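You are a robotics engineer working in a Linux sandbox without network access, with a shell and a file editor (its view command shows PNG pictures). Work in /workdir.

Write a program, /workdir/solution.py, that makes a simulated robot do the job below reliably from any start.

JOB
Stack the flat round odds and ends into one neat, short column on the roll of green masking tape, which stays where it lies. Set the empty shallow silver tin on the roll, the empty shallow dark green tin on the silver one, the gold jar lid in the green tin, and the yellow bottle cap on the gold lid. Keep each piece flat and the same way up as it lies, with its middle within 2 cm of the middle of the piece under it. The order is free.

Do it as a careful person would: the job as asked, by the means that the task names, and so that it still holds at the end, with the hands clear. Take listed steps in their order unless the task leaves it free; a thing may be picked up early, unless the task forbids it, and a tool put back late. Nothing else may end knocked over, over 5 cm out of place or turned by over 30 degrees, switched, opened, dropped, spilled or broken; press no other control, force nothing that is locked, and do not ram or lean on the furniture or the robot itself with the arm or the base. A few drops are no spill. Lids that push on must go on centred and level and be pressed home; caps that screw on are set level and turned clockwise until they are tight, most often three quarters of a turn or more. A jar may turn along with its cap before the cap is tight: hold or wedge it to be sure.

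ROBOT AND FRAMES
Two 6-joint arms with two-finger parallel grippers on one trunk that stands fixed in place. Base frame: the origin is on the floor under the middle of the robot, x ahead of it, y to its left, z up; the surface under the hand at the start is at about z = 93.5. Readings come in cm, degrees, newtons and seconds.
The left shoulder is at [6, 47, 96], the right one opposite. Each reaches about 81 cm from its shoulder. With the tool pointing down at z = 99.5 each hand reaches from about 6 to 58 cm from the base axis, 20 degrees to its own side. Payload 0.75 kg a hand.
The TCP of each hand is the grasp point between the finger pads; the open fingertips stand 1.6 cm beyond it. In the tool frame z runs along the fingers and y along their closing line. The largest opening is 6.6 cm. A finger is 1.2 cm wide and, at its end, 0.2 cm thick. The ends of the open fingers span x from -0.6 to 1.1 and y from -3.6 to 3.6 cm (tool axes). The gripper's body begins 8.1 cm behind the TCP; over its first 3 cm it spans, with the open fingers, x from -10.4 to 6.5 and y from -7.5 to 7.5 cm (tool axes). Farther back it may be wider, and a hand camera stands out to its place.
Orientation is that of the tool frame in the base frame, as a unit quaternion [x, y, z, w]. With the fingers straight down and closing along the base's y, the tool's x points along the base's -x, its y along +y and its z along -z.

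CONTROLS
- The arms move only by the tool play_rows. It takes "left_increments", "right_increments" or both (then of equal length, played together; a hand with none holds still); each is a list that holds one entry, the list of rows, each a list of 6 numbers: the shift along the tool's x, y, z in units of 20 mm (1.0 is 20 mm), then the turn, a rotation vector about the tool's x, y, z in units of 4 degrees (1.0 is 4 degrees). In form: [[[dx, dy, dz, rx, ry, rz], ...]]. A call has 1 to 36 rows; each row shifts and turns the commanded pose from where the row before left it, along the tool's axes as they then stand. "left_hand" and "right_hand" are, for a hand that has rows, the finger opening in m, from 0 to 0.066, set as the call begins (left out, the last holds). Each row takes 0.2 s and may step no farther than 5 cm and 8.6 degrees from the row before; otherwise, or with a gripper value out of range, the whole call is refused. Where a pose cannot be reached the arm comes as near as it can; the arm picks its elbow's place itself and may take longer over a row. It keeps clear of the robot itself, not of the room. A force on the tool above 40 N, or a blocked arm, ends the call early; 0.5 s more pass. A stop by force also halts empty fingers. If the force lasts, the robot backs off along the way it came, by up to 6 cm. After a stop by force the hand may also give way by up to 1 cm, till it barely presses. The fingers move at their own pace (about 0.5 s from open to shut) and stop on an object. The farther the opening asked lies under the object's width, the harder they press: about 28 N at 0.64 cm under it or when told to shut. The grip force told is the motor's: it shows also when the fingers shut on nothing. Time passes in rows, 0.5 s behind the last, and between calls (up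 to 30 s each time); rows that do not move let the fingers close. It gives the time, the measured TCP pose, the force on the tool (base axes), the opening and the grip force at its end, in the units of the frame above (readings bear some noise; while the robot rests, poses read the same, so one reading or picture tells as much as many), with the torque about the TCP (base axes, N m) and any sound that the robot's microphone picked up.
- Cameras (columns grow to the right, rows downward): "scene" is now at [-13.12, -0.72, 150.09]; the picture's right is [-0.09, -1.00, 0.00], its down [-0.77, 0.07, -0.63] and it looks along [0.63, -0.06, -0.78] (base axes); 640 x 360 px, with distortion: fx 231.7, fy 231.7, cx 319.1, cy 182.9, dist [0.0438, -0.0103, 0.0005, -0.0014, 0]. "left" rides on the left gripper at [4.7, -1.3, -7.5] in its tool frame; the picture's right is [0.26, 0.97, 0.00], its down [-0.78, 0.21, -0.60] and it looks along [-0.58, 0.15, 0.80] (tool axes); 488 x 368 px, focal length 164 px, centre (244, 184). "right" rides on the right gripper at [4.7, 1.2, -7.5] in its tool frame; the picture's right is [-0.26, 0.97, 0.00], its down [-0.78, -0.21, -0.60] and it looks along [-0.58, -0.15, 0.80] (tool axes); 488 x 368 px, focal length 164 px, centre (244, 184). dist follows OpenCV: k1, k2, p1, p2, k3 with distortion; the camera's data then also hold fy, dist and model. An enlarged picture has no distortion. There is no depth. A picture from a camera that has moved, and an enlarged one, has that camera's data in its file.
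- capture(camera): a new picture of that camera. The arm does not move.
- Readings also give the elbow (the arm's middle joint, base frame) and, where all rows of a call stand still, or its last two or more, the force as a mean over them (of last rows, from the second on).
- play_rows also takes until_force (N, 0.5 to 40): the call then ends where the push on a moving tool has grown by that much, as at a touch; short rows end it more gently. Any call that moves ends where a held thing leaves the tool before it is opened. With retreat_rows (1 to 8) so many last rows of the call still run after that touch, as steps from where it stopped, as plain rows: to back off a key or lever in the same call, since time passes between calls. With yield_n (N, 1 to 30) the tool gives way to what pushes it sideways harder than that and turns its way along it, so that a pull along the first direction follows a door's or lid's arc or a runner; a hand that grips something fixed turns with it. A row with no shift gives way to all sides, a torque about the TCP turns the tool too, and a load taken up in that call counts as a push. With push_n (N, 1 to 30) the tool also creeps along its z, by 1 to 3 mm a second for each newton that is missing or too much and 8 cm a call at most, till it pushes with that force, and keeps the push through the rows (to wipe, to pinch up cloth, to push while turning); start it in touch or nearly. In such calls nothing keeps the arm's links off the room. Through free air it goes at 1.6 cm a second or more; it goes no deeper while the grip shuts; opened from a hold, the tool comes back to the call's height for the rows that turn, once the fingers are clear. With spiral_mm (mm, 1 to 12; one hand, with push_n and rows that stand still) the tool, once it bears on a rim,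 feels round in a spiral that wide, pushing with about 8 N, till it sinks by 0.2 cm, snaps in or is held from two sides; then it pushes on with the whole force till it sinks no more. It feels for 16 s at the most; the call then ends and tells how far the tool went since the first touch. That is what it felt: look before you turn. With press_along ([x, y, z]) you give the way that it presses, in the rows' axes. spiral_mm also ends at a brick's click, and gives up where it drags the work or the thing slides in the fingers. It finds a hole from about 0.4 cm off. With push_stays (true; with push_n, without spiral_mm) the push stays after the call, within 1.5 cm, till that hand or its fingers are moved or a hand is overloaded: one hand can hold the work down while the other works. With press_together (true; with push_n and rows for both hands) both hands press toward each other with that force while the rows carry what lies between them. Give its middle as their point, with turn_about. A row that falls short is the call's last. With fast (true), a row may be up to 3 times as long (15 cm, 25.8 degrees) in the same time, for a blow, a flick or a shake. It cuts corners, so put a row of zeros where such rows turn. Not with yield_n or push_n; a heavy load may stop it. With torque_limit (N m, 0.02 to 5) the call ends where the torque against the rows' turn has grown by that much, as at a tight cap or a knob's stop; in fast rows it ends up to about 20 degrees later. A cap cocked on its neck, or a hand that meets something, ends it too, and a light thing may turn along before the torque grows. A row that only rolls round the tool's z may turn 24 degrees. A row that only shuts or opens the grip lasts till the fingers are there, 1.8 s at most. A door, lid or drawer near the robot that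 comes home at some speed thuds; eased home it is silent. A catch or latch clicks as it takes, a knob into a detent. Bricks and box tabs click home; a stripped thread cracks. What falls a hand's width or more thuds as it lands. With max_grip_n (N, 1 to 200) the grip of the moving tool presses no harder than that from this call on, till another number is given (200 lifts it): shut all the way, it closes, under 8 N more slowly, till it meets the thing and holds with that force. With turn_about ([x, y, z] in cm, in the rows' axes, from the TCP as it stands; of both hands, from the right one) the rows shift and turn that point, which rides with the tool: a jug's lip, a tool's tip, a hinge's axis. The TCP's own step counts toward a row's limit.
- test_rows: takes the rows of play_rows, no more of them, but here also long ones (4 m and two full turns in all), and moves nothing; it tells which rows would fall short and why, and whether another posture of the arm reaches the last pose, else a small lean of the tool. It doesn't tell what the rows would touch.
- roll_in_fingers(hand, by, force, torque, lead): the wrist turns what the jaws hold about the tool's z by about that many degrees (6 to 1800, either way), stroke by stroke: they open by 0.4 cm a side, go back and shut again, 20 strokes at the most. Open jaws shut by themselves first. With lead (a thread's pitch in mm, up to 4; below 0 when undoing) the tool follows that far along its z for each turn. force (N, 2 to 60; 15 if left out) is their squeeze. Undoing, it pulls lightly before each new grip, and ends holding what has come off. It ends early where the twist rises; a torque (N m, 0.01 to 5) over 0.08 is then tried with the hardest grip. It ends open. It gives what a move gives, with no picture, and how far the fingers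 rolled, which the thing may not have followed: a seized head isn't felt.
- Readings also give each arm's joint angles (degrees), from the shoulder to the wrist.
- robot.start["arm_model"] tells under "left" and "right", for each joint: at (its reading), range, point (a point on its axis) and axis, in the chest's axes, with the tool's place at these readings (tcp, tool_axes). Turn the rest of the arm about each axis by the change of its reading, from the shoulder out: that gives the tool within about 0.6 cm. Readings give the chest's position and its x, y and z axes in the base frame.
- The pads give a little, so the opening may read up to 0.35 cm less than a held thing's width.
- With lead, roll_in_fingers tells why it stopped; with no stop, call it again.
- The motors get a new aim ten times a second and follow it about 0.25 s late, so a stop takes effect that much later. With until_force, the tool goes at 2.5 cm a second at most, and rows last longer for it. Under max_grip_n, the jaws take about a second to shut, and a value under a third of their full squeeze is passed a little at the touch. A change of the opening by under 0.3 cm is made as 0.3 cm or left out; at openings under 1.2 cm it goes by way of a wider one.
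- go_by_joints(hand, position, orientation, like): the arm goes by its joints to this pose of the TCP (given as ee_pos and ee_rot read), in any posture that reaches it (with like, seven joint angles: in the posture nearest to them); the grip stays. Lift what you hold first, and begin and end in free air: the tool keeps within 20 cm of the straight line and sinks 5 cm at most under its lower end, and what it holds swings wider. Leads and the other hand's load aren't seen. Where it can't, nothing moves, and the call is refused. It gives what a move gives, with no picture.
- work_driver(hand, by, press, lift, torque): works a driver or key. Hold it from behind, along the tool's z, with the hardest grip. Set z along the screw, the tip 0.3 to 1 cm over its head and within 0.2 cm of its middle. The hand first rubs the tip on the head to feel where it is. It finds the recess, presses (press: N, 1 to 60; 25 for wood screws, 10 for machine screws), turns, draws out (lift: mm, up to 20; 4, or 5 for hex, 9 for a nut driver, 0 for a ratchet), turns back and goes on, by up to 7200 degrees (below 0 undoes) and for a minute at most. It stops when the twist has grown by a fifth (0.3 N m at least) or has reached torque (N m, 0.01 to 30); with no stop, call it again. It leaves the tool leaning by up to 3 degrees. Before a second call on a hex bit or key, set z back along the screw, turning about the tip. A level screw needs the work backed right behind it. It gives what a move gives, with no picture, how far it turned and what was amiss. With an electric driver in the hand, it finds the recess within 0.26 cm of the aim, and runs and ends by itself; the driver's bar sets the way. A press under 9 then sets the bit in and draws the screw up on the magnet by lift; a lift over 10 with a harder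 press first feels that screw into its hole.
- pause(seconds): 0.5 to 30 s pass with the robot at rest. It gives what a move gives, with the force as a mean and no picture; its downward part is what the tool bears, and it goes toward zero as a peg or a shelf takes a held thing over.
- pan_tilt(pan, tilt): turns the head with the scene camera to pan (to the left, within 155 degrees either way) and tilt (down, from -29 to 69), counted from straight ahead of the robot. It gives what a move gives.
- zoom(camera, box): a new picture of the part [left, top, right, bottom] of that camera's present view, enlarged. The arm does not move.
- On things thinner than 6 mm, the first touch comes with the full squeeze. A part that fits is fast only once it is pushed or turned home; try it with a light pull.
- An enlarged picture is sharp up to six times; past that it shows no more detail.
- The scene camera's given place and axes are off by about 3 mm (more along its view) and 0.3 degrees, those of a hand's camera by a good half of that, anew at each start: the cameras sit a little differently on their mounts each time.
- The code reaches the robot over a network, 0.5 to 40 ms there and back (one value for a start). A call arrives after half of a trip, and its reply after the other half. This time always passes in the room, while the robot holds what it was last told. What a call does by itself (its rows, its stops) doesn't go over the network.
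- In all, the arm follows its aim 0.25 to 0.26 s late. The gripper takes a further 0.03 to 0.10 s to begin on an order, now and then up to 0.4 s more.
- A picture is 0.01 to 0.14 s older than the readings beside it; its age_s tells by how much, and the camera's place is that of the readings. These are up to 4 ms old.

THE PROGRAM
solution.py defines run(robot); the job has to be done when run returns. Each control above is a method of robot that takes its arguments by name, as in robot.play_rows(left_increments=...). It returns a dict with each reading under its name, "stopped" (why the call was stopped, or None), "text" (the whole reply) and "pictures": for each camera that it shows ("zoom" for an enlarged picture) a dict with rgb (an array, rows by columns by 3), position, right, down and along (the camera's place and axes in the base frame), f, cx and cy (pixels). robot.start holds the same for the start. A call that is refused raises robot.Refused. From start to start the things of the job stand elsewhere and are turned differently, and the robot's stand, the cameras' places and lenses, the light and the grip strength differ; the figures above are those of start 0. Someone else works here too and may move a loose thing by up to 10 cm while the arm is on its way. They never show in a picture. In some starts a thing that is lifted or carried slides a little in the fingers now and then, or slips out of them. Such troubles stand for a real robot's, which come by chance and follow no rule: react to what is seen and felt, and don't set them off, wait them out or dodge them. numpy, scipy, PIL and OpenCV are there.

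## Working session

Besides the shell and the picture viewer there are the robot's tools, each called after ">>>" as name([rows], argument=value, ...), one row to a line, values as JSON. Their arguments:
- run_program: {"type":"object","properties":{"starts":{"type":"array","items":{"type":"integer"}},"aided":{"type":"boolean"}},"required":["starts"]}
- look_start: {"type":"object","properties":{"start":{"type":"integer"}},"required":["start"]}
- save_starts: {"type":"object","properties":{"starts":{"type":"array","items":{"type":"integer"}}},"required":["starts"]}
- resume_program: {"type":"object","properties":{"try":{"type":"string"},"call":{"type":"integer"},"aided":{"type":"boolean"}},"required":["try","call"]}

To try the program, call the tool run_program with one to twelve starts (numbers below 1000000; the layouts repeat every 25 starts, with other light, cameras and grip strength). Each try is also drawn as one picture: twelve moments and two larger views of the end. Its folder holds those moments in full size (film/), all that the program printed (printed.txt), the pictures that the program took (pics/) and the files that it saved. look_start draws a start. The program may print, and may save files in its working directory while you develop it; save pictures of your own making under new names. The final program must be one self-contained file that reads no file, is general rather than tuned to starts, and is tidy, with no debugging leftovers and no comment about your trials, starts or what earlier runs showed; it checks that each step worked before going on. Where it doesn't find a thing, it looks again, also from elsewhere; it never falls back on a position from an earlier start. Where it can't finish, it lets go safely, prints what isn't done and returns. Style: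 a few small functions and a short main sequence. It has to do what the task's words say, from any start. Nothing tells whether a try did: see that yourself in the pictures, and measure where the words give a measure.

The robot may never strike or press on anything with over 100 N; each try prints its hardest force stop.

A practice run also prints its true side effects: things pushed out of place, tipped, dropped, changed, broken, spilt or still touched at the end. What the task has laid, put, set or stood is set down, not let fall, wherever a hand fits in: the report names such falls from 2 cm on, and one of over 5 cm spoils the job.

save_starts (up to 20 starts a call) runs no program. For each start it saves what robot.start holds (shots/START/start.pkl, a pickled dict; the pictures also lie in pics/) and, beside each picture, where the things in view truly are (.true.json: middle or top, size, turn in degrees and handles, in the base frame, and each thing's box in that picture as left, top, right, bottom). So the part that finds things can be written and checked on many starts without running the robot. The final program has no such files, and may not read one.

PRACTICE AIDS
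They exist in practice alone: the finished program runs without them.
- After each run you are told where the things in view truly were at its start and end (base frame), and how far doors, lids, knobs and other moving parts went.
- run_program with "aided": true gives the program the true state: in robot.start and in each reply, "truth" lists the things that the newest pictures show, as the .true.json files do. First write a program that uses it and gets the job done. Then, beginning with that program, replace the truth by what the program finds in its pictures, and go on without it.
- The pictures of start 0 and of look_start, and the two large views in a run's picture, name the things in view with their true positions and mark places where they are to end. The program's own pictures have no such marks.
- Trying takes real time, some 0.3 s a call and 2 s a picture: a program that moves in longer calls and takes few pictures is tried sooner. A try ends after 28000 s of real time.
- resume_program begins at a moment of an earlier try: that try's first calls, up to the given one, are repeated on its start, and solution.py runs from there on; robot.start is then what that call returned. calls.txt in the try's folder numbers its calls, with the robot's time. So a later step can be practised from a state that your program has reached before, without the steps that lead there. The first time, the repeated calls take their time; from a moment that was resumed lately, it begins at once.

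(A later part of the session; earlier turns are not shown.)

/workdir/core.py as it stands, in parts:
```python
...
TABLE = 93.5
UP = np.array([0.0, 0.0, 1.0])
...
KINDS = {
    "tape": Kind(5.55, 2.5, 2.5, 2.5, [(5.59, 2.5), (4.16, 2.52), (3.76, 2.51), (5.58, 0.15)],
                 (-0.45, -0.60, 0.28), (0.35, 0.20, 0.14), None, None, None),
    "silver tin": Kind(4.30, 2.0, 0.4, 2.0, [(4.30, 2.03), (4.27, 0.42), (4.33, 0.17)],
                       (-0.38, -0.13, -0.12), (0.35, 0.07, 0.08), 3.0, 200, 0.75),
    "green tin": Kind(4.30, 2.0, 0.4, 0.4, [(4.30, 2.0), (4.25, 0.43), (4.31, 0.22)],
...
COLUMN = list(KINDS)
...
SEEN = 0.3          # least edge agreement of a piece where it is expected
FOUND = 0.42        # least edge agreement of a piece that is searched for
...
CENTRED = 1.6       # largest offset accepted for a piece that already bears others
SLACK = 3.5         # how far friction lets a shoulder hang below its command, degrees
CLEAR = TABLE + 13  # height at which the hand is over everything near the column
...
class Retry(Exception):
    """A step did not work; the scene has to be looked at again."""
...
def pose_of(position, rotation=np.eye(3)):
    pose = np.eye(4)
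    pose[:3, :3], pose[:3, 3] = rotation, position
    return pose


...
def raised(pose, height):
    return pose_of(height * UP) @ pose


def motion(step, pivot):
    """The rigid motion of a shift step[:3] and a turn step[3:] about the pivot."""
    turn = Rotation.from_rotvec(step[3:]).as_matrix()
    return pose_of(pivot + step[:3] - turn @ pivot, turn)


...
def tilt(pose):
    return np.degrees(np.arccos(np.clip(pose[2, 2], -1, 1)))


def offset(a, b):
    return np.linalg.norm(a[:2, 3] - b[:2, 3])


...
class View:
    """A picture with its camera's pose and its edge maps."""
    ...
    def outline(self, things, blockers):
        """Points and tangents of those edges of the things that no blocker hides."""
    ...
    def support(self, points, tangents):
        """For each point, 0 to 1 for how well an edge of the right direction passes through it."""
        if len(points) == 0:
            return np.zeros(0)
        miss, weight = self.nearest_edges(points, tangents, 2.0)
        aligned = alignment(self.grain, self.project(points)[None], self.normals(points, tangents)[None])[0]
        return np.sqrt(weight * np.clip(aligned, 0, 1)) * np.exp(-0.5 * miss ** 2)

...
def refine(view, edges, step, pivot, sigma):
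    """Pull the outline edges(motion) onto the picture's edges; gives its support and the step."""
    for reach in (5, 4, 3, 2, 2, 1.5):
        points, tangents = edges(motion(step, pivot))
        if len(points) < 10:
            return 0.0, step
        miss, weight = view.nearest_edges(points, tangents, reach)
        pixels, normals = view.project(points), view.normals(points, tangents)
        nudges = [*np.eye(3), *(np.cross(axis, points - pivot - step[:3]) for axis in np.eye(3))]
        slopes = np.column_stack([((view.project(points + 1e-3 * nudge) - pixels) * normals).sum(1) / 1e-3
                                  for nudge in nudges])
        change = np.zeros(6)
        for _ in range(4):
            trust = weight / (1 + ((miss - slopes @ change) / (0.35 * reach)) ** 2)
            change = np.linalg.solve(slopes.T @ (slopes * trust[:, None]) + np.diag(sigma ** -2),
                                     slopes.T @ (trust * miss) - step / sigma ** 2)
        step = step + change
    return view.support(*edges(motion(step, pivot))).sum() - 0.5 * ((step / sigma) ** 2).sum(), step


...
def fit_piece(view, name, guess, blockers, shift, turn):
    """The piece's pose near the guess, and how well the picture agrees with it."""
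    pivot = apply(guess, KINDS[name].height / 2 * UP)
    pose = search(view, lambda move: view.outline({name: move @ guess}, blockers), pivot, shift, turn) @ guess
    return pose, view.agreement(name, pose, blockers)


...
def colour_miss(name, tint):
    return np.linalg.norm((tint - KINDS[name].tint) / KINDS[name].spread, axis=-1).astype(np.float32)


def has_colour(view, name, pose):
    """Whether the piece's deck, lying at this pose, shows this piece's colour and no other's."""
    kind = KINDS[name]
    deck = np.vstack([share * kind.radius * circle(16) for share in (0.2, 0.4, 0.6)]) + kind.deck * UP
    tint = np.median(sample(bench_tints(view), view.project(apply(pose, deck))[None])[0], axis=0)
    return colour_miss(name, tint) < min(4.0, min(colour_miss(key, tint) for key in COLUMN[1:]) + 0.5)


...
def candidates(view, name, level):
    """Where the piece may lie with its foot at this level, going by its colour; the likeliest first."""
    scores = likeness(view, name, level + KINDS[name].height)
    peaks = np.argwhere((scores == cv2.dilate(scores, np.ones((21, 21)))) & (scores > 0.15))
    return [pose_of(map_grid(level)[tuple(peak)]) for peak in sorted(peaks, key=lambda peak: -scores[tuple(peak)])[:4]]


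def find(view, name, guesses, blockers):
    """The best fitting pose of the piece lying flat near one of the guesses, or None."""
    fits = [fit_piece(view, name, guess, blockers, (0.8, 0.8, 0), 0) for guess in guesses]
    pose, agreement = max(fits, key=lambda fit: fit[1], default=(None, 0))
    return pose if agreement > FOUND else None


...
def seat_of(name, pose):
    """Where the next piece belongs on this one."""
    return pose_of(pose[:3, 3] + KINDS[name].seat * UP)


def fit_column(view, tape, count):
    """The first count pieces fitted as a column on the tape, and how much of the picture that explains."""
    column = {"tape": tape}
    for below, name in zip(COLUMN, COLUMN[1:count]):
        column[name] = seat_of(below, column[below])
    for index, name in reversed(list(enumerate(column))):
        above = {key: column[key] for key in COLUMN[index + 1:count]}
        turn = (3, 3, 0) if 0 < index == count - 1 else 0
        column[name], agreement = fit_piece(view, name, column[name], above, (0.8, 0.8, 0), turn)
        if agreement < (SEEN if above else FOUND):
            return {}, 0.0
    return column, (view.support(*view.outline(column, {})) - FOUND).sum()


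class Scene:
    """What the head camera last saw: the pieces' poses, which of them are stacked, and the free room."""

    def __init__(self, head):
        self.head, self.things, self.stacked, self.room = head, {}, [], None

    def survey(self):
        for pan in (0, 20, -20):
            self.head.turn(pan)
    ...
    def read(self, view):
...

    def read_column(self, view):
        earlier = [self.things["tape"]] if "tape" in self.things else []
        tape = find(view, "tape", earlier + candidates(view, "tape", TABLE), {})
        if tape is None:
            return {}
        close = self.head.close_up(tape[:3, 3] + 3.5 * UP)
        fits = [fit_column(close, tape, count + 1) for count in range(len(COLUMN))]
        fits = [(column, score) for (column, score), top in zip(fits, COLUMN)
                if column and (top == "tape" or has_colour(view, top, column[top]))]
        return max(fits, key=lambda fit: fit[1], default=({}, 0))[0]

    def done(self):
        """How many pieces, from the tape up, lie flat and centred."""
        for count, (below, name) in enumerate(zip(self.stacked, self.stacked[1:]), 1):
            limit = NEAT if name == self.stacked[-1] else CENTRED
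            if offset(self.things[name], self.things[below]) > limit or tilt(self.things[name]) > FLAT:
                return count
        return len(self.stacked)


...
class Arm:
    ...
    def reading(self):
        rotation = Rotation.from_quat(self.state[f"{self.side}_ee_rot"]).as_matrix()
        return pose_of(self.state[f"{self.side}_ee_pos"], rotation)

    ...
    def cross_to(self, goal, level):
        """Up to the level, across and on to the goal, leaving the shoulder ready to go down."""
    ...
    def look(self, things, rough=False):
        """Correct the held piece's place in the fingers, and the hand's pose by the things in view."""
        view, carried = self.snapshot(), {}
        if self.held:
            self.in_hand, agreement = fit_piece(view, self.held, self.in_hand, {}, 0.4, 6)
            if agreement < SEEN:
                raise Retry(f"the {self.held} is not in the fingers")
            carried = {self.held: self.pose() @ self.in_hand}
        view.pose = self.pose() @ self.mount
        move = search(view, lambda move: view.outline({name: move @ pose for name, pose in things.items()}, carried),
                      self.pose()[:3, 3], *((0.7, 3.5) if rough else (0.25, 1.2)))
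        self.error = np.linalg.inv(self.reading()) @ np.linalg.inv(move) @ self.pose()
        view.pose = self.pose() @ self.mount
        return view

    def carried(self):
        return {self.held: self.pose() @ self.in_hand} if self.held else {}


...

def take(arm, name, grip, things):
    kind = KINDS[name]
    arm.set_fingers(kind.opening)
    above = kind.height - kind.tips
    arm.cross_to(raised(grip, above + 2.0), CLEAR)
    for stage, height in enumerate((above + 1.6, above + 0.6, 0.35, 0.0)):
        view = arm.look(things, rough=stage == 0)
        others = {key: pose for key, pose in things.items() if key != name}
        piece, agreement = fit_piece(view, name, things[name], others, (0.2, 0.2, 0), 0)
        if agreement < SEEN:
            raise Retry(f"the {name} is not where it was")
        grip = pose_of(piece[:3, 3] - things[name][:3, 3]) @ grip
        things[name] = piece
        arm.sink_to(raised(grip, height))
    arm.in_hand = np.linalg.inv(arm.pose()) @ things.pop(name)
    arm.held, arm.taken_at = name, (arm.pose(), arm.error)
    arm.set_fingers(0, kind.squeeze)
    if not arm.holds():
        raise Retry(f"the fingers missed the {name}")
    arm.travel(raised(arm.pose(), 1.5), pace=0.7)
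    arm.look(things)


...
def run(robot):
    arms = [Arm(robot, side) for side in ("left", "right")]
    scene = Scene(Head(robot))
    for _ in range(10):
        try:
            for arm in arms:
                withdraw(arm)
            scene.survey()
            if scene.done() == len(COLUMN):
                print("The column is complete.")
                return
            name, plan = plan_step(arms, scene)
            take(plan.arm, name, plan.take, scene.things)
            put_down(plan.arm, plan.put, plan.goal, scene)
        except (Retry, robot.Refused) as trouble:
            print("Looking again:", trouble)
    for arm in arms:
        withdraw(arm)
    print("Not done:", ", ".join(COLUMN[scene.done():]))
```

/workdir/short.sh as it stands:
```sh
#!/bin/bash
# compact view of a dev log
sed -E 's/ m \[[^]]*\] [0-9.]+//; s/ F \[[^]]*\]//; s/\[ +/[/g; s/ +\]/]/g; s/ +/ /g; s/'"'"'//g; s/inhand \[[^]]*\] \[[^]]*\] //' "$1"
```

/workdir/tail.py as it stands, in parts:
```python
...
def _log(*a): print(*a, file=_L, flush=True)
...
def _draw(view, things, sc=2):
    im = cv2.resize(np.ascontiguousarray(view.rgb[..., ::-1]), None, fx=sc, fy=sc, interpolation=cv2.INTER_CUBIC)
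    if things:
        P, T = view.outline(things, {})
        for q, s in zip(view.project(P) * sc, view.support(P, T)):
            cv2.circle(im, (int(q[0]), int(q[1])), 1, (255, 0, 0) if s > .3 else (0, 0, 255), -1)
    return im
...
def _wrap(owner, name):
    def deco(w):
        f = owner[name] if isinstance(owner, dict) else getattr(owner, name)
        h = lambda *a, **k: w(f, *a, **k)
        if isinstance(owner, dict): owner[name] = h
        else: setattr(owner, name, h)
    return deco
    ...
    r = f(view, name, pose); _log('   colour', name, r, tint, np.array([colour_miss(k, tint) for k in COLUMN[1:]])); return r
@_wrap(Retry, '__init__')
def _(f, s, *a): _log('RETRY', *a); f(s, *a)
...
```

View /workdir/view/a.png

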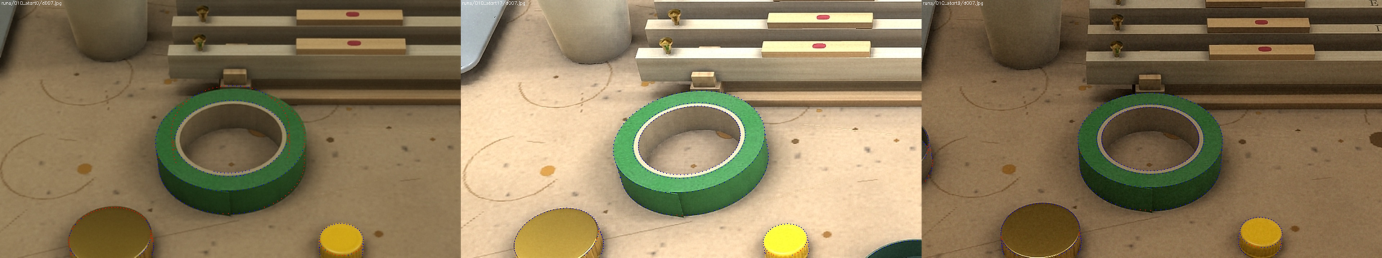

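```bash
cd /workdir && ./short.sh runs/010_start17/dev.txt | awk '/fingers#6[0-9]/{f=1} /survey#149/{print; getline; print; f=0} f' | grep -vE "colour" | sed -E 's/, lid: \(.*//; s/ lid \[.*//' | cut -c1-200 | grep -vE "^ look.*\} $" | awk '/PLAN/{skip=1; print; next} /fingers.*\[0 /{skip=0} !skip' | head -50
```

```text
 fingers#62 [0 200] -> 0.34 32.5 moved [0. 0.02 -0.02]
 travel#63 goal [40.03 1.31 97.25] err [-0.1 0.21 0.34] lag [0.01 0.07 -3.13] stretch 4.0
 look#64 E [-0.32 -1.48 0.01] [-1.44 -1.93 -4.37] {green: 0.62} HELD [36.35 -0.55 95.39] tilt 0.5 w 0.34 true ([37.1, -0.5, 96.4], 0)
 travel#65 goal [48.53 23.14 101.79] err [-0.32 -0.09 1.11] lag [0.08 -0.29 -1.86] stretch 9.3
 look#67 E [0.31 -1.14 -0.29] [-1.73 -2.07 -4.5] {tape: 0.81, silver: 0.35, cap: 0.63, green: 0.68} HELD [45.52 20.53 100.88] tilt 1.2 w 0.34 true ([46.4, 20.5, 101.7], 1)
 nudge#68 [0.6 -0.71 -1.67] -> err [-0.01 0.09 0.62] [-0.38 -1.17 0.16] lag [-0.06 -0.09 -0.15]
 nudge#69 [0.01 -0.09 -0.62] -> err [0.03 0.02 -0.05] [-0.23 -0.37 0.25] lag [-0.04 -0.06 -0.22]
 look#70 E [0.43 -1.17 -0.31] [-2.02 -3.03 -4.2] {tape: 0.81, silver: 0.58, cap: 0.21, green: 0.71} HELD [46.05 19.81 99.19] tilt 1.8 w 0.34 true ([47.0, 19.8, 100.0], 1)
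 nudge#71 [0.09 -0.03 -0.73] -> err [0.02 -0.01 0.04] [-0.64 -1.02 -0.48] lag [-0.01 -0.08 -0.19]
 look#72 E [0.44 -1.2 -0.29] [-2.33 -3.17 -4.16] {tape: 0.8, silver: 0.61, cap: 0.17, green: 0.73} HELD [46.08 19.78 98.5] tilt 1.3 w 0.34 true ([47.1, 19.8, 99.3], 2)
 nudge#73 [0.01 0.03 -0.68] -> err [0.02 -0.01 0.48] [-0.5 -0.95 0.] lag [0.01 -0.08 0.29]
 fingers#75 [1.94] -> 1.94 0.0 moved [-0.08 0.05 -0.13]
 travel#76 goal [48.38 23.21 102.76] err [-0.26 0.17 0.73] lag [0.18 -0.05 -2.26] stretch 8.0
 travel#77 goal [48.12 23.38 106.5] err [-0.51 0.13 0.66] lag [0.13 -0.19 -2.3] stretch 6.5
survey#83 stacked 3 done 2 tape [46.13 19.86 93.5] t0 0.72 silver [47.05 19.99 96.] t0 0.59 green [45.95 19.78 98.] t1 0.72
 truth {silver: ([47.0, 20.0, 97.0], 0), tape: ([47.0, 20.0, 94.7], 0), green: ([46.9, 19.9, 99.0], 0)
PLAN green tin left cost 0 take [43.64 16.22 100.51] [-34.3 10.16] put [44.79 16.37 100.46] [-33.37 10.] goal [47.05 19.99 98.]
 fingers#94 [0 200] -> 0.34 32.7 moved [0. 0.02 -0.11]
 travel#95 goal [43.66 16.22 101.67] err [-0.24 0.31 0.32] lag [0.11 0.05 -2.66] stretch 7.9
 look#96 E [0.2 -1.37 -0.17] [-1.5 -1.73 -4.36] {tape: 0.64, silver: 0.21, cap: 0.68, green: 0.74} HELD [45.55 19.94 100.03] tilt 1.0 w 0.34 true ([46.5, 20.2, 100.8], 0)
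 travel#97 goal [44.93 16.44 101.6] err [-0.57 0.32 1.98] lag [-0.22 0.06 -1.03] stretch 7.4
 look#99 E [-0.01 -1.39 -0.16] [-1.71 -0.46 -4.32] {tape: 0.64, silver: 0.13, cap: 0.69, green: 0.72} HELD [46.73 20.18 101.64] tilt 1.0 w 0.34 true ([47.5, 20.6, 102.4], 3)
 nudge#100 [0.34 -0.2 -2.35] -> err [0.11 -0.16 0.47] [-0.3 -0.41 0.1] lag [-0.08 -0.03 -0.23]
 nudge#101 [-0.11 0.16 -0.47] -> err [0.06 -0.05 -0.08] [0.1 0.05 0.1] lag [-0.03 -0.08 -0.31]
 look#102 E [0.05 -1.33 -0.07] [-1.47 -0.27 -4.31] {tape: 0.56, silver: 0.12, cap: 0.66, green: 0.73} HELD [47.09 20.02 99.11] tilt 0.6 w 0.34 true ([47.9, 20.4, 100.0], 2)
 nudge#103 [-0.06 -0.02 -0.62] -> err [0.03 0.06 -0.1] [0.09 0.6 0.06] lag [0. -0.01 -0.41]
 look#104 E [0.12 -1.33 -0.09] [-1.39 -0.51 -4.35] {tape: 0.53, silver: 0.11, cap: 0.67, green: 0.74} HELD [47.01 20.1 98.37] tilt 0.6 w 0.34 true ([47.9, 20.4, 99.3], 2)
 nudge#105 [0.02 -0.11 -0.54] -> err [0.14 0.05 0.1] [0.39 -0.27 -0.07] lag [0.14 0.03 -0.29]
 fingers#107 [1.94] -> 1.94 0.0 moved [-0.1 -0.07 -0.05]
 travel#108 goal [44.97 16.41 102.4] err [-0.23 0.28 0.41] lag [0.16 -0.01 -2.61] stretch 7.5
 travel#109 goal [44.74 16.69 106.5] err [-0.36 0.32 0.64] lag [0.23 -0.12 -2.35] stretch 5.8
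survey#115 stacked 3 done 2 tape [46.15 19.82 93.5] t0 0.75 silver [46.33 19.84 96.] t0 0.69 green [47.34 20.41 98.] t0 0.74
 truth {silver: ([47.1, 20.0, 97.0], 0), tape: ([47.0, 20.0, 94.7], 0), green: ([48.3, 20.6, 99.0], 0)
PLAN green tin left cost 0 take [45.12 16.77 100.48] [-32.78 10.] put [44.02 16.24 100.46] [-33.99 10.] goal [46.33 19.84 98.]
 fingers#127 [0 200] -> 0.34 32.8 moved [0.08 0.03 -0.12]
 travel#128 goal [45.11 16.76 101.91] err [-0.38 0.2 0.29] lag [-0.02 -0.07 -2.74] stretch 7.1
 look#129 E [0.03 -1.28 -0.08] [-1.14 -0.14 -4.38] {tape: 0.6, silver: 0.61, cap: 0.6, green: 0.72} HELD [46.97 20.33 99.93] tilt 1.4 w 0.34 true ([47.7, 20.6, 100.8], 1)
 travel#130 goal [44.16 16.31 101.83] err [-0.17 0.18 0.95] lag [0.18 -0.09 -2.04] stretch 8.1
 look#132 E [-0.02 -1.38 -0.1] [-1.64 -0.22 -4.47] {tape: 0.68, silver: 0.56, cap: 0.67, green: 0.74} HELD [46.11 19.87 100.51] tilt 0.9 w 0.34 true ([46.9, 20.3, 101.3], 3)
 nudge#133 [0.23 -0.05 -1.23] -> err [-0.08 -0.05 0.55] [-0.38 -0.52 0.14] lag [-0.09 -0.01 -0.26]
 nudge#134 [0.08 0.05 -0.55] -> err [-0.02 -0.07 -0.02] [-0.02 -0.28 -0.17] lag [-0.1 -0.09 -0.28]
 look#135 E [0.1 -1.34 -0.13] [-1.32 -0.88 -4.45] {tape: 0.7, silver: 0.55, cap: 0.63, green: 0.75} HELD [46.27 19.84 99.28] tilt 0.8 w 0.34 true ([47.2, 20.1, 100.1], 2)
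 nudge#136 [0.09 -0.03 -0.81] -> err [0.05 0.09 0.14] [0.08 0.06 0.14] lag [-0.06 0.01 -0.13]
 nudge#137 [-0.05 -0.09 -0.14] -> err [0.04 0.06 -0.06] [0.22 0.14 0.29] lag [-0.03 0.08 -0.19]
 look#138 E [0.16 -1.33 -0.12] [-1.22 -1.01 -4.41] {tape: 0.69, silver: 0.52, cap: 0.67, green: 0.73} HELD [46.29 19.94 98.46] tilt 0.2 w 0.34 true ([47.2, 20.2, 99.2], 2)
 nudge#139 [0.02 -0.09 -0.62] -> err [0.13 -0.04 0.34] [-0.61 -0.45 -0.06] lag [0.11 0.03 0.15]
 fingers#141 [1.94] -> 1.94 0.2 moved [-0.11 0.03 -0.24]
 travel#142 goal [44.23 16.34 102.55] err [-0.29 0.19 0.34] lag [0.1 -0.11 -2.65] stretch 7.5
 travel#143 goal [43.94 16.53 106.5] err [-0.25 0.21 0.52] lag [0.33 -0.23 -2.44] stretch 5.8
survey#149 stacked 3 done 3 tape [46.2 19.79 93.5] t0 0.73 silver [46.4 19.79 96.] t0 0.71 green [46.5 19.98 98.] t0 0.75
```

```bash
cd /workdir && python3 - <<'EOF'
s = open('core.py').read()
s = s.replace('''    return view.support(*edges(motion(step, pivot))).sum() - 0.5 * ((step / sigma) ** 2).sum(), step
''', '''    return (view.support(*edges(motion(step, pivot))) - 0.2).sum() - 0.5 * ((step / sigma) ** 2).sum(), step
''')
s = s.replace('''    return colour_miss(name, tint) < min(4.0, min(colour_miss(key, tint) for key in COLUMN[1:]) + 0.5)
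''', '''    rivals = [colour_miss(key, tint) + 0.5 for key in COLUMN[1:]] + [np.linalg.norm(tint[1:]) / 0.075, 4.0]
    return colour_miss(name, tint) < min(rivals)
''')
s = s.replace('''shows this piece's colour and no other's."""''', '''shows its own colour, not another's or the bench's."""''')
a = s.index('def fit_column'); b = s.index('class Scene:')
s = s[:a] + '''def fit_column(view, known, count):
    """The first count pieces fitted as a column, and how much of the picture that explains.

    A piece that bears another shows little of itself, so it is first sought where it was known to be.
    """
    column = {"tape": known["tape"]}
    for below, name in zip(COLUMN, COLUMN[1:count]):
        column[name] = pose_of(known.get(name, seat_of(below, column[below]))[:3, 3])
    for index, name in reversed(list(enumerate(column))):
        above = {key: column[key] for key in COLUMN[index + 1:count]}
        turn = (3, 3, 0) if 0 < index == count - 1 else 0
        for shift in (0.15, 0.8) if above else (0.8,):
            pose, agreement = fit_piece(view, name, column[name], above, (shift, shift, 0), turn)
            if agreement > FOUND:
                break
        if agreement < (SEEN if above else FOUND):
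            return {}, 0.0
        column[name] = pose
    return column, (view.support(*view.outline(column, {})) - FOUND).sum()


''' + s[b:]
a = s.index('    def read_column'); b = s.index('    def done')
s = s[:a] + '''    def read_column(self, view):
        known = {name: self.things[name] for name in self.stacked if name in self.things}
        earlier = [known["tape"]] if known else []
        tape = find(view, "tape", earlier + candidates(view, "tape", TABLE), {})
        if tape is None:
            return {}
        if not known or offset(tape, known["tape"]) > 0.5:
            known = {"tape": tape}
        close, fits = self.head.close_up(tape[:3, 3] + 3.5 * UP), []
        for count, top in enumerate(COLUMN, 1):
            if top == "tape" or top in self.handled:
                column, score = fit_column(close, known, count)
                if column and (top == "tape" or has_colour(view, top, column[top])):
                    fits.append((score, column))
        return max(fits, key=lambda fit: fit[0], default=(0, {}))[1]

''' + s[b:]
s = s.replace('''        self.head, self.things, self.stacked, self.room = head, {}, [], None
''', '''        self.head, self.things, self.stacked, self.room = head, {}, [], None
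        self.handled = set()
''')
s = s.replace('''            take(plan.arm, name, plan.take, scene.things)
''', '''            scene.handled.add(name)
            take(plan.arm, name, plan.take, scene.things)
''')
open('core.py', 'w').write(s)
EOF
cat > t9.py <<'EOF'
"""replay surveys offline and compare with the truth"""
import pickle, sys, numpy as np
from core import *
np.set_printoptions(precision=2, suppress=True, linewidth=200)
N = dict(zip(COLUMN, ['tape', 'silver', 'green', 'lid', 'cap']))
class H:
    def close_up(s, p): return View(s.next)
for d in sys.argv[1:]:
    R = [r for r in pickle.load(open(d + '/rec.pkl', 'rb')) if r['kind'] == 'zoom']
    h = H(); sc = Scene(h); sc.handled = set(COLUMN); out = []
    for r, c in zip(R, R[1:]):
        if r['a'][1] < 30 or c['a'][1] > 30: continue
        h.next = c['pic']; sc.read(View(r['pic'])); T = r['truth']
        if not T: out.append(f"{len(sc.stacked)}/{sc.done()}/{len(sc.things)}"); continue
        off = sc.things['tape'][:2, 3] - T['tape'][0][:2]
        n = 1 + sum(T[k][0][2] > 96 for k in T)
        err = max(np.linalg.norm(p[:2, 3] - off - T[N[k]][0][:2]) for k, p in sc.things.items() if N[k] in T and k in sc.stacked)
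        out.append(f"{len(sc.stacked)}/{n}/{len(sc.things)} e{err:.2f} t{max(tilt(p) for p in sc.things.values()):.0f}")
    print(d, ' | '.join(out))
EOF
python3 t9.py runs/009_* runs/010_*
```

```text
runs/009_start4 1/1/5 e0.00 t0 | 2/2/5 e0.02 t1 | 2/2/5 e0.02 t1 | 3/3/5 e0.06 t1 | 3/3/5 e0.16 t1 | 4/4/5 e0.17 t1 | 5/5/5 e0.15 t1
runs/009_start6 1/1/5 e0.00 t0 | 2/2/5 e0.16 t1 | 3/3/5 e0.18 t1 | 4/4/5 e0.20 t1 | 5/5/5 e0.40 t0
runs/010_start0 1/1/5 e0.00 t0 | 1/1/5 e0.00 t0 | 1/1/5 e0.00 t0 | 1/1/5 e0.00 t0 | 1/1/5 e0.00 t0 | 2/2/5 e0.10 t1 | 3/3/5 e0.25 t1 | 3/3/5 e0.23 t2 | 4/4/5 e0.26 t2 | 5/5/5 e0.31 t1
runs/010_start17 1/1/5 e0.00 t0 | 2/2/5 e0.07 t0 | 2/2/5 e0.07 t0 | 3/3/5 e0.08 t1 | 3/3/5 e0.13 t0 | 3/3/5 e0.10 t0 | 4/4/5 e0.11 t1 | 5/5/5 e0.13 t1
runs/010_start3 1/1/5 e0.00 t0 | 2/2/5 e0.05 t1 | 2/2/4 e0.03 t1 | 3/3/5 e0.09 t1 | 4/4/5 e0.15 t1 | 5/5/5 e0.12 t0
runs/010_start7 1/1/5 e0.00 t0 | 1/1/5 e0.00 t0 | 2/2/5 e0.11 t0 | 3/3/5 e0.15 t0 | 4/4/5 e0.15 t1 | 5/5/5 e0.33 t1
runs/010_start8 1/1/5 e0.00 t0 | 2/2/5 e0.05 t1 | 3/3/5 e0.16 t1 | 4/4/5 e0.17 t1 | 5/5/5 e0.16 t0
runs/010_start9 1/1/5 e0.00 t0 | 1/1/5 e0.00 t0 | 2/2/5 e0.08 t1 | 3/3/5 e0.13 t0 | 4/4/5 e0.10 t1 | 5/5/5 e0.12 t1
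```

```bash
cd /workdir && python3 - <<'EOF'
import pickle, numpy as np
from core import *
np.set_printoptions(precision=2, suppress=True, linewidth=200)
R = [r for r in pickle.load(open('runs/010_start3/rec.pkl', 'rb')) if r['kind'] == 'zoom']
r = R[4]; v = View(r['pic']); print(r['truth'])
for n in COLUMN[2:]:
    for g in candidates(v, n, TABLE):
        p, a = fit_piece(v, n, g, {}, (0.8, 0.8, 0), 0); print(n, g[:2, 3], p[:2, 3], round(a, 2))
EOF
grep "^survey" runs/010_start3/dev.txt | cut -c1-250 | sed -n 3p
```

```text
{'silver': ([47.0, 15.0, 97.0], 0), 'tape': ([47.0, 15.0, 94.7], 0), 'green': ([38.0, 3.8, 95.4], 14), 'lid': ([38.0, 23.0, 94.2], 0), 'cap': ([38.0, 7.0, 94.1], 0)}
green tin [38.2  3.4] [39.2  3.6] 0.48
jar lid [38.2 22.8] [38.12 22.77] 0.75
jar lid [ 22. -49.] [ 22.59 -49.71] 0.09
jar lid [ 22.2 -27.2] [ 22.48 -27.23] 0.08
jar lid [ 15.  -37.8] [ 15.89 -39.51] 0.27
bottle cap [36.8 22.8] [36.87 22.84] 0.28
survey#76 stacked 2 done 2 tape [47.15 14.77 93.5 ] t0 0.77 silver [47.14 14.82 96.  ] t1 0.56 green [39.2  3.6 93.5] t0 0.48 lid [38.12 22.77 93.5 ] t0 0.75
```

```bash
cd /workdir && ./short.sh runs/010_start3/dev.txt | awk '/PLAN green/{f=1} /survey#110/{f=0} f' | grep -vE "colour|nudge" | cut -c1-215 | head -36
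```

```text
PLAN green tin right cost 23 take [42.85 -11.62 95.96] [39.04 10.] put [35.64 -0.36 95.96] [53.14 10.] goal [39. -3. 93.5]
 fingers#41 [3.] -> 2.99 0.0 moved [0.14 -0.02 0.19]
 travel#42 goal [42.85 -11.62 99.21] err [-0.25 -0.36 2.61] lag [-0.04 -0.16 -0.51] stretch 7.8
 look#43 E [3.67 -1.91 -0.42] [5.18 6.2 4.44] {green: 0.54, cap: 0.12} 
 look#47 E [4.19 -1.92 -0.77] [5.55 6.67 5.8] {green: 0.42, cap: 0.06} 
 look#49 E [4.24 -1.96 -0.76] [5.8 6.12 7.09] {green: 0.37, cap: 0.39} 
 look#52 E [4.53 -2. -0.89] [4.8 5.48 7.34] {green: 0.34, cap: 0.21} 
 fingers#55 [0 200] -> 0.16 33.0 moved [0. 0.01 -0.02]
 travel#56 goal [42.8 -11.53 97.42] err [-0.24 -0.21 0.38] lag [-0.08 -0.04 -3.] stretch 7.3
 look#57 E [4.38 -2.04 -0.8] [4.91 4.81 6.91] {tape: 0.07, silver: 0.31, lid: 0.1, cap: 0.39, green: 0.63} HELD [45.25 -14.81 94.49] tilt 7.2 w 0.16 true ([47.1, -9.2, 96.1], 4)
 travel#58 goal [35.53 -0.84 98.32] err [-0.28 -0.66 2.45] lag [-0.1 -0.42 -0.98] stretch 6.2
 look#59 E [4.8 -3.47 -0.64] [11.05 9.21 9.38] {lid: 0.03, cap: 0.49, green: 0.74} HELD [39.76 -5.13 97.48] tilt 3.9 w 0.16 true ([39.0, 2.2, 100.0], 10)
 look#62 E [4.8 -3.41 -0.62] [11.02 8.99 8.83] {silver: 0.13, green: 0.69} HELD [38.97 -3.13 94.47] tilt 2.1 w 0.16 true ([37.7, 4.0, 97.3], 12)
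 look#65 E [4.88 -3.3 -0.5] [10.37 9.7 8.1] {tape: 0.01, silver: 0.08, green: 0.68} HELD [38.88 -3.07 93.9] tilt 2.3 w 0.16 true ([37.9, 4.0, 96.9], 12)
 fingers#68 [1.76] -> 1.77 0.1 moved [0. 0.02 -0.14]
 travel#69 goal [35.44 -0.88 99.01] err [-0.09 -0.22 0.45] lag [0.1 0.14 -3.12] stretch 6.3
 travel#70 goal [35.35 -1.1 106.5] err [-0.3 -0.44 1.15] lag [0.14 0.28 -2.32] stretch 3.1
survey#76 stacked 2 done 2 tape [47.15 14.77 93.5] t0 0.77 silver [47.14 14.82 96.] t1 0.56 green [39.2 3.6 93.5] t0 0.48 lid [38.12 22.77 93.5] t0 0.75
 truth {silver: ([47.0, 15.0, 97.0], 0), tape: ([47.0, 15.0, 94.7], 0), green: ([38.0, 3.8, 95.4], 14), lid: ([38.0, 23.0, 94.2], 0), cap: ([38.0, 7.0, 94.1], 0)}
PLAN green tin left cost 0 take [35.87 0.92 95.96] [-52.59 10.] put [44.59 11.39 100.46] [-38.04 10.] goal [47.14 14.82 98.]
 fingers#77 [3.] -> 3.01 0.1 moved [-0.47 0.11 0.02]
 travel#78 goal [35.87 0.92 99.21] err [-0.17 0.34 3.11] lag [-0.01 0.09 -0.23] stretch 4.0
 look#79 E [-0.94 -1.12 0.09] [-2.34 -2.61 -0.06] {tape: 0.77, silver: 0.65, green: 0.36} 
 look#82 E [-1.04 -0.42 0.21] [-1.43 -4.66 -0.4] {tape: 0.72, silver: 0.57, green: 0.32} 
 look#85 E [-1.2 -0.14 0.23] [-1.13 -5.8 -0.46] {tape: 0.7, silver: 0.56, green: 0.32} 
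 look#87 E [-1.31 -0.15 0.29] [-1.49 -5.85 -0.6] {tape: 0.71, silver: 0.37, green: 0.34} 
 fingers#89 [0 200] -> 0.35 33.2 moved [0.07 -0.09 -0.02]
 travel#90 goal [35.68 0.65 97.36] err [-0.11 0.2 0.37] lag [-0. 0.04 -2.91] stretch 4.1
 look#91 E [-1.29 -0.2 0.32] [-1.56 -5.37 -0.79] {tape: 0.74, silver: 0.52, green: 0.69} HELD [38.76 3.45 95.67] tilt 6.4 w 0.3 true ([37.8, 3.5, 96.8], 8)
 travel#92 goal [44.52 11.68 101.76] err [-0.11 -0.06 1.11] lag [0.23 -0.36 -2.01] stretch 6.9
 look#94 E [-0.77 -0.77 -0.02] [-1.55 -3.19 -1.82] {tape: 0.79, silver: 0.54, green: 0.7} HELD [46.03 14.9 100.63] tilt 1.4 w 0.3 true ([45.9, 15.1, 101.5], 1)
 look#97 E [-0.76 -0.76 0.] [-1.94 -3.25 -1.73] {tape: 0.8, silver: 0.57, green: 0.74} HELD [47.12 14.89 99.26] tilt 1.0 w 0.3 true ([47.1, 15.0, 100.1], 2)
 look#99 E [-0.76 -0.78 -0.] [-2.08 -3.07 -1.68] {tape: 0.8, silver: 0.53, green: 0.73} HELD [47.22 14.88 98.49] tilt 1.5 w 0.3 true ([47.2, 15.0, 99.3], 2)
 fingers#102 [1.9] -> 1.91 0.0 moved [-0.12 0.1 -0.06]
 travel#103 goal [44.57 11.66 102.79] err [-0.24 0.16 0.56] lag [0.14 -0.17 -2.58] stretch 6.3
 travel#104 goal [44.33 11.82 106.5] err [-0.43 0.1 0.58] lag [0.12 -0.38 -2.53] stretch 4.8
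```

```bash
cd /workdir && python3 - <<'EOF'
s = open('core.py').read()
s = s.replace('''        self.error = np.linalg.inv(self.reading()) @ np.linalg.inv(move) @ self.pose()
        view.pose = self.pose() @ self.mount
        return view
''', '''        error = np.linalg.inv(self.reading()) @ np.linalg.inv(move) @ self.pose()
        seen = max(view.agreement(name, move @ pose, carried) for name, pose in things.items())
        if seen > FOUND and np.linalg.norm(error[:3, 3]) < MISREAD:
            self.error = error
        view.pose = self.pose() @ self.mount
        return view
''')
s = s.replace('''SLACK = 3.5 ''', '''MISREAD = 2.8       # the most by which a hand's reading and the head camera can disagree
SLACK = 3.5 ''')
s = s.replace('''    def done(self):''', '''    def has_moved(self, name):
        """Whether the head camera now sees the piece somewhere beside its place."""
        place, others = self.things[name], {key: pose for key, pose in self.things.items() if key != name}
        close = self.head.close_up(place[:3, 3])
        if close.agreement(name, place, others) > SEEN:
            return False
        pose, agreement = fit_piece(close, name, place, others, (2.0, 2.0, 0), 0)
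        return agreement > FOUND and offset(pose, place) > 0.7

    def done(self):''')
s = s.replace('''def take(arm, name, grip, things):
    kind = KINDS[name]
''', '''def take(arm, name, grip, scene):
    kind, things = KINDS[name], scene.things
''')
s = s.replace('''    arm.cross_to(raised(grip, above + 2.0), CLEAR)
''', '''    arm.cross_to(raised(grip, above + 2.0), CLEAR)
    if scene.has_moved(name):
        raise Retry(f"the {name} has been moved")
''')
s = s.replace('take(plan.arm, name, plan.take, scene.things)', 'take(plan.arm, name, plan.take, scene)')
open('core.py', 'w').write(s)
t = open('tail.py').read()
t = t.replace("@_wrap(Retry, '__init__')", """@_wrap(Scene, 'has_moved')
def _(f, sc, name):
    r = f(sc, name); v = _S['views'][-1][1]; _REC[-1]['kind'] = 'check'
    _log('  has_moved', r, round(v.agreement(name, sc.things[name], sc.things), 2)); cv2.imwrite(f"d{_S['r'].n:03d}.jpg", _draw(v, sc.things)); return r
@_wrap(Retry, '__init__')""")
open('tail.py', 'w').write(t)
EOF
cat core.py tail.py > solution.py; python3 -c "import solution"
```

```text
(no output)
```

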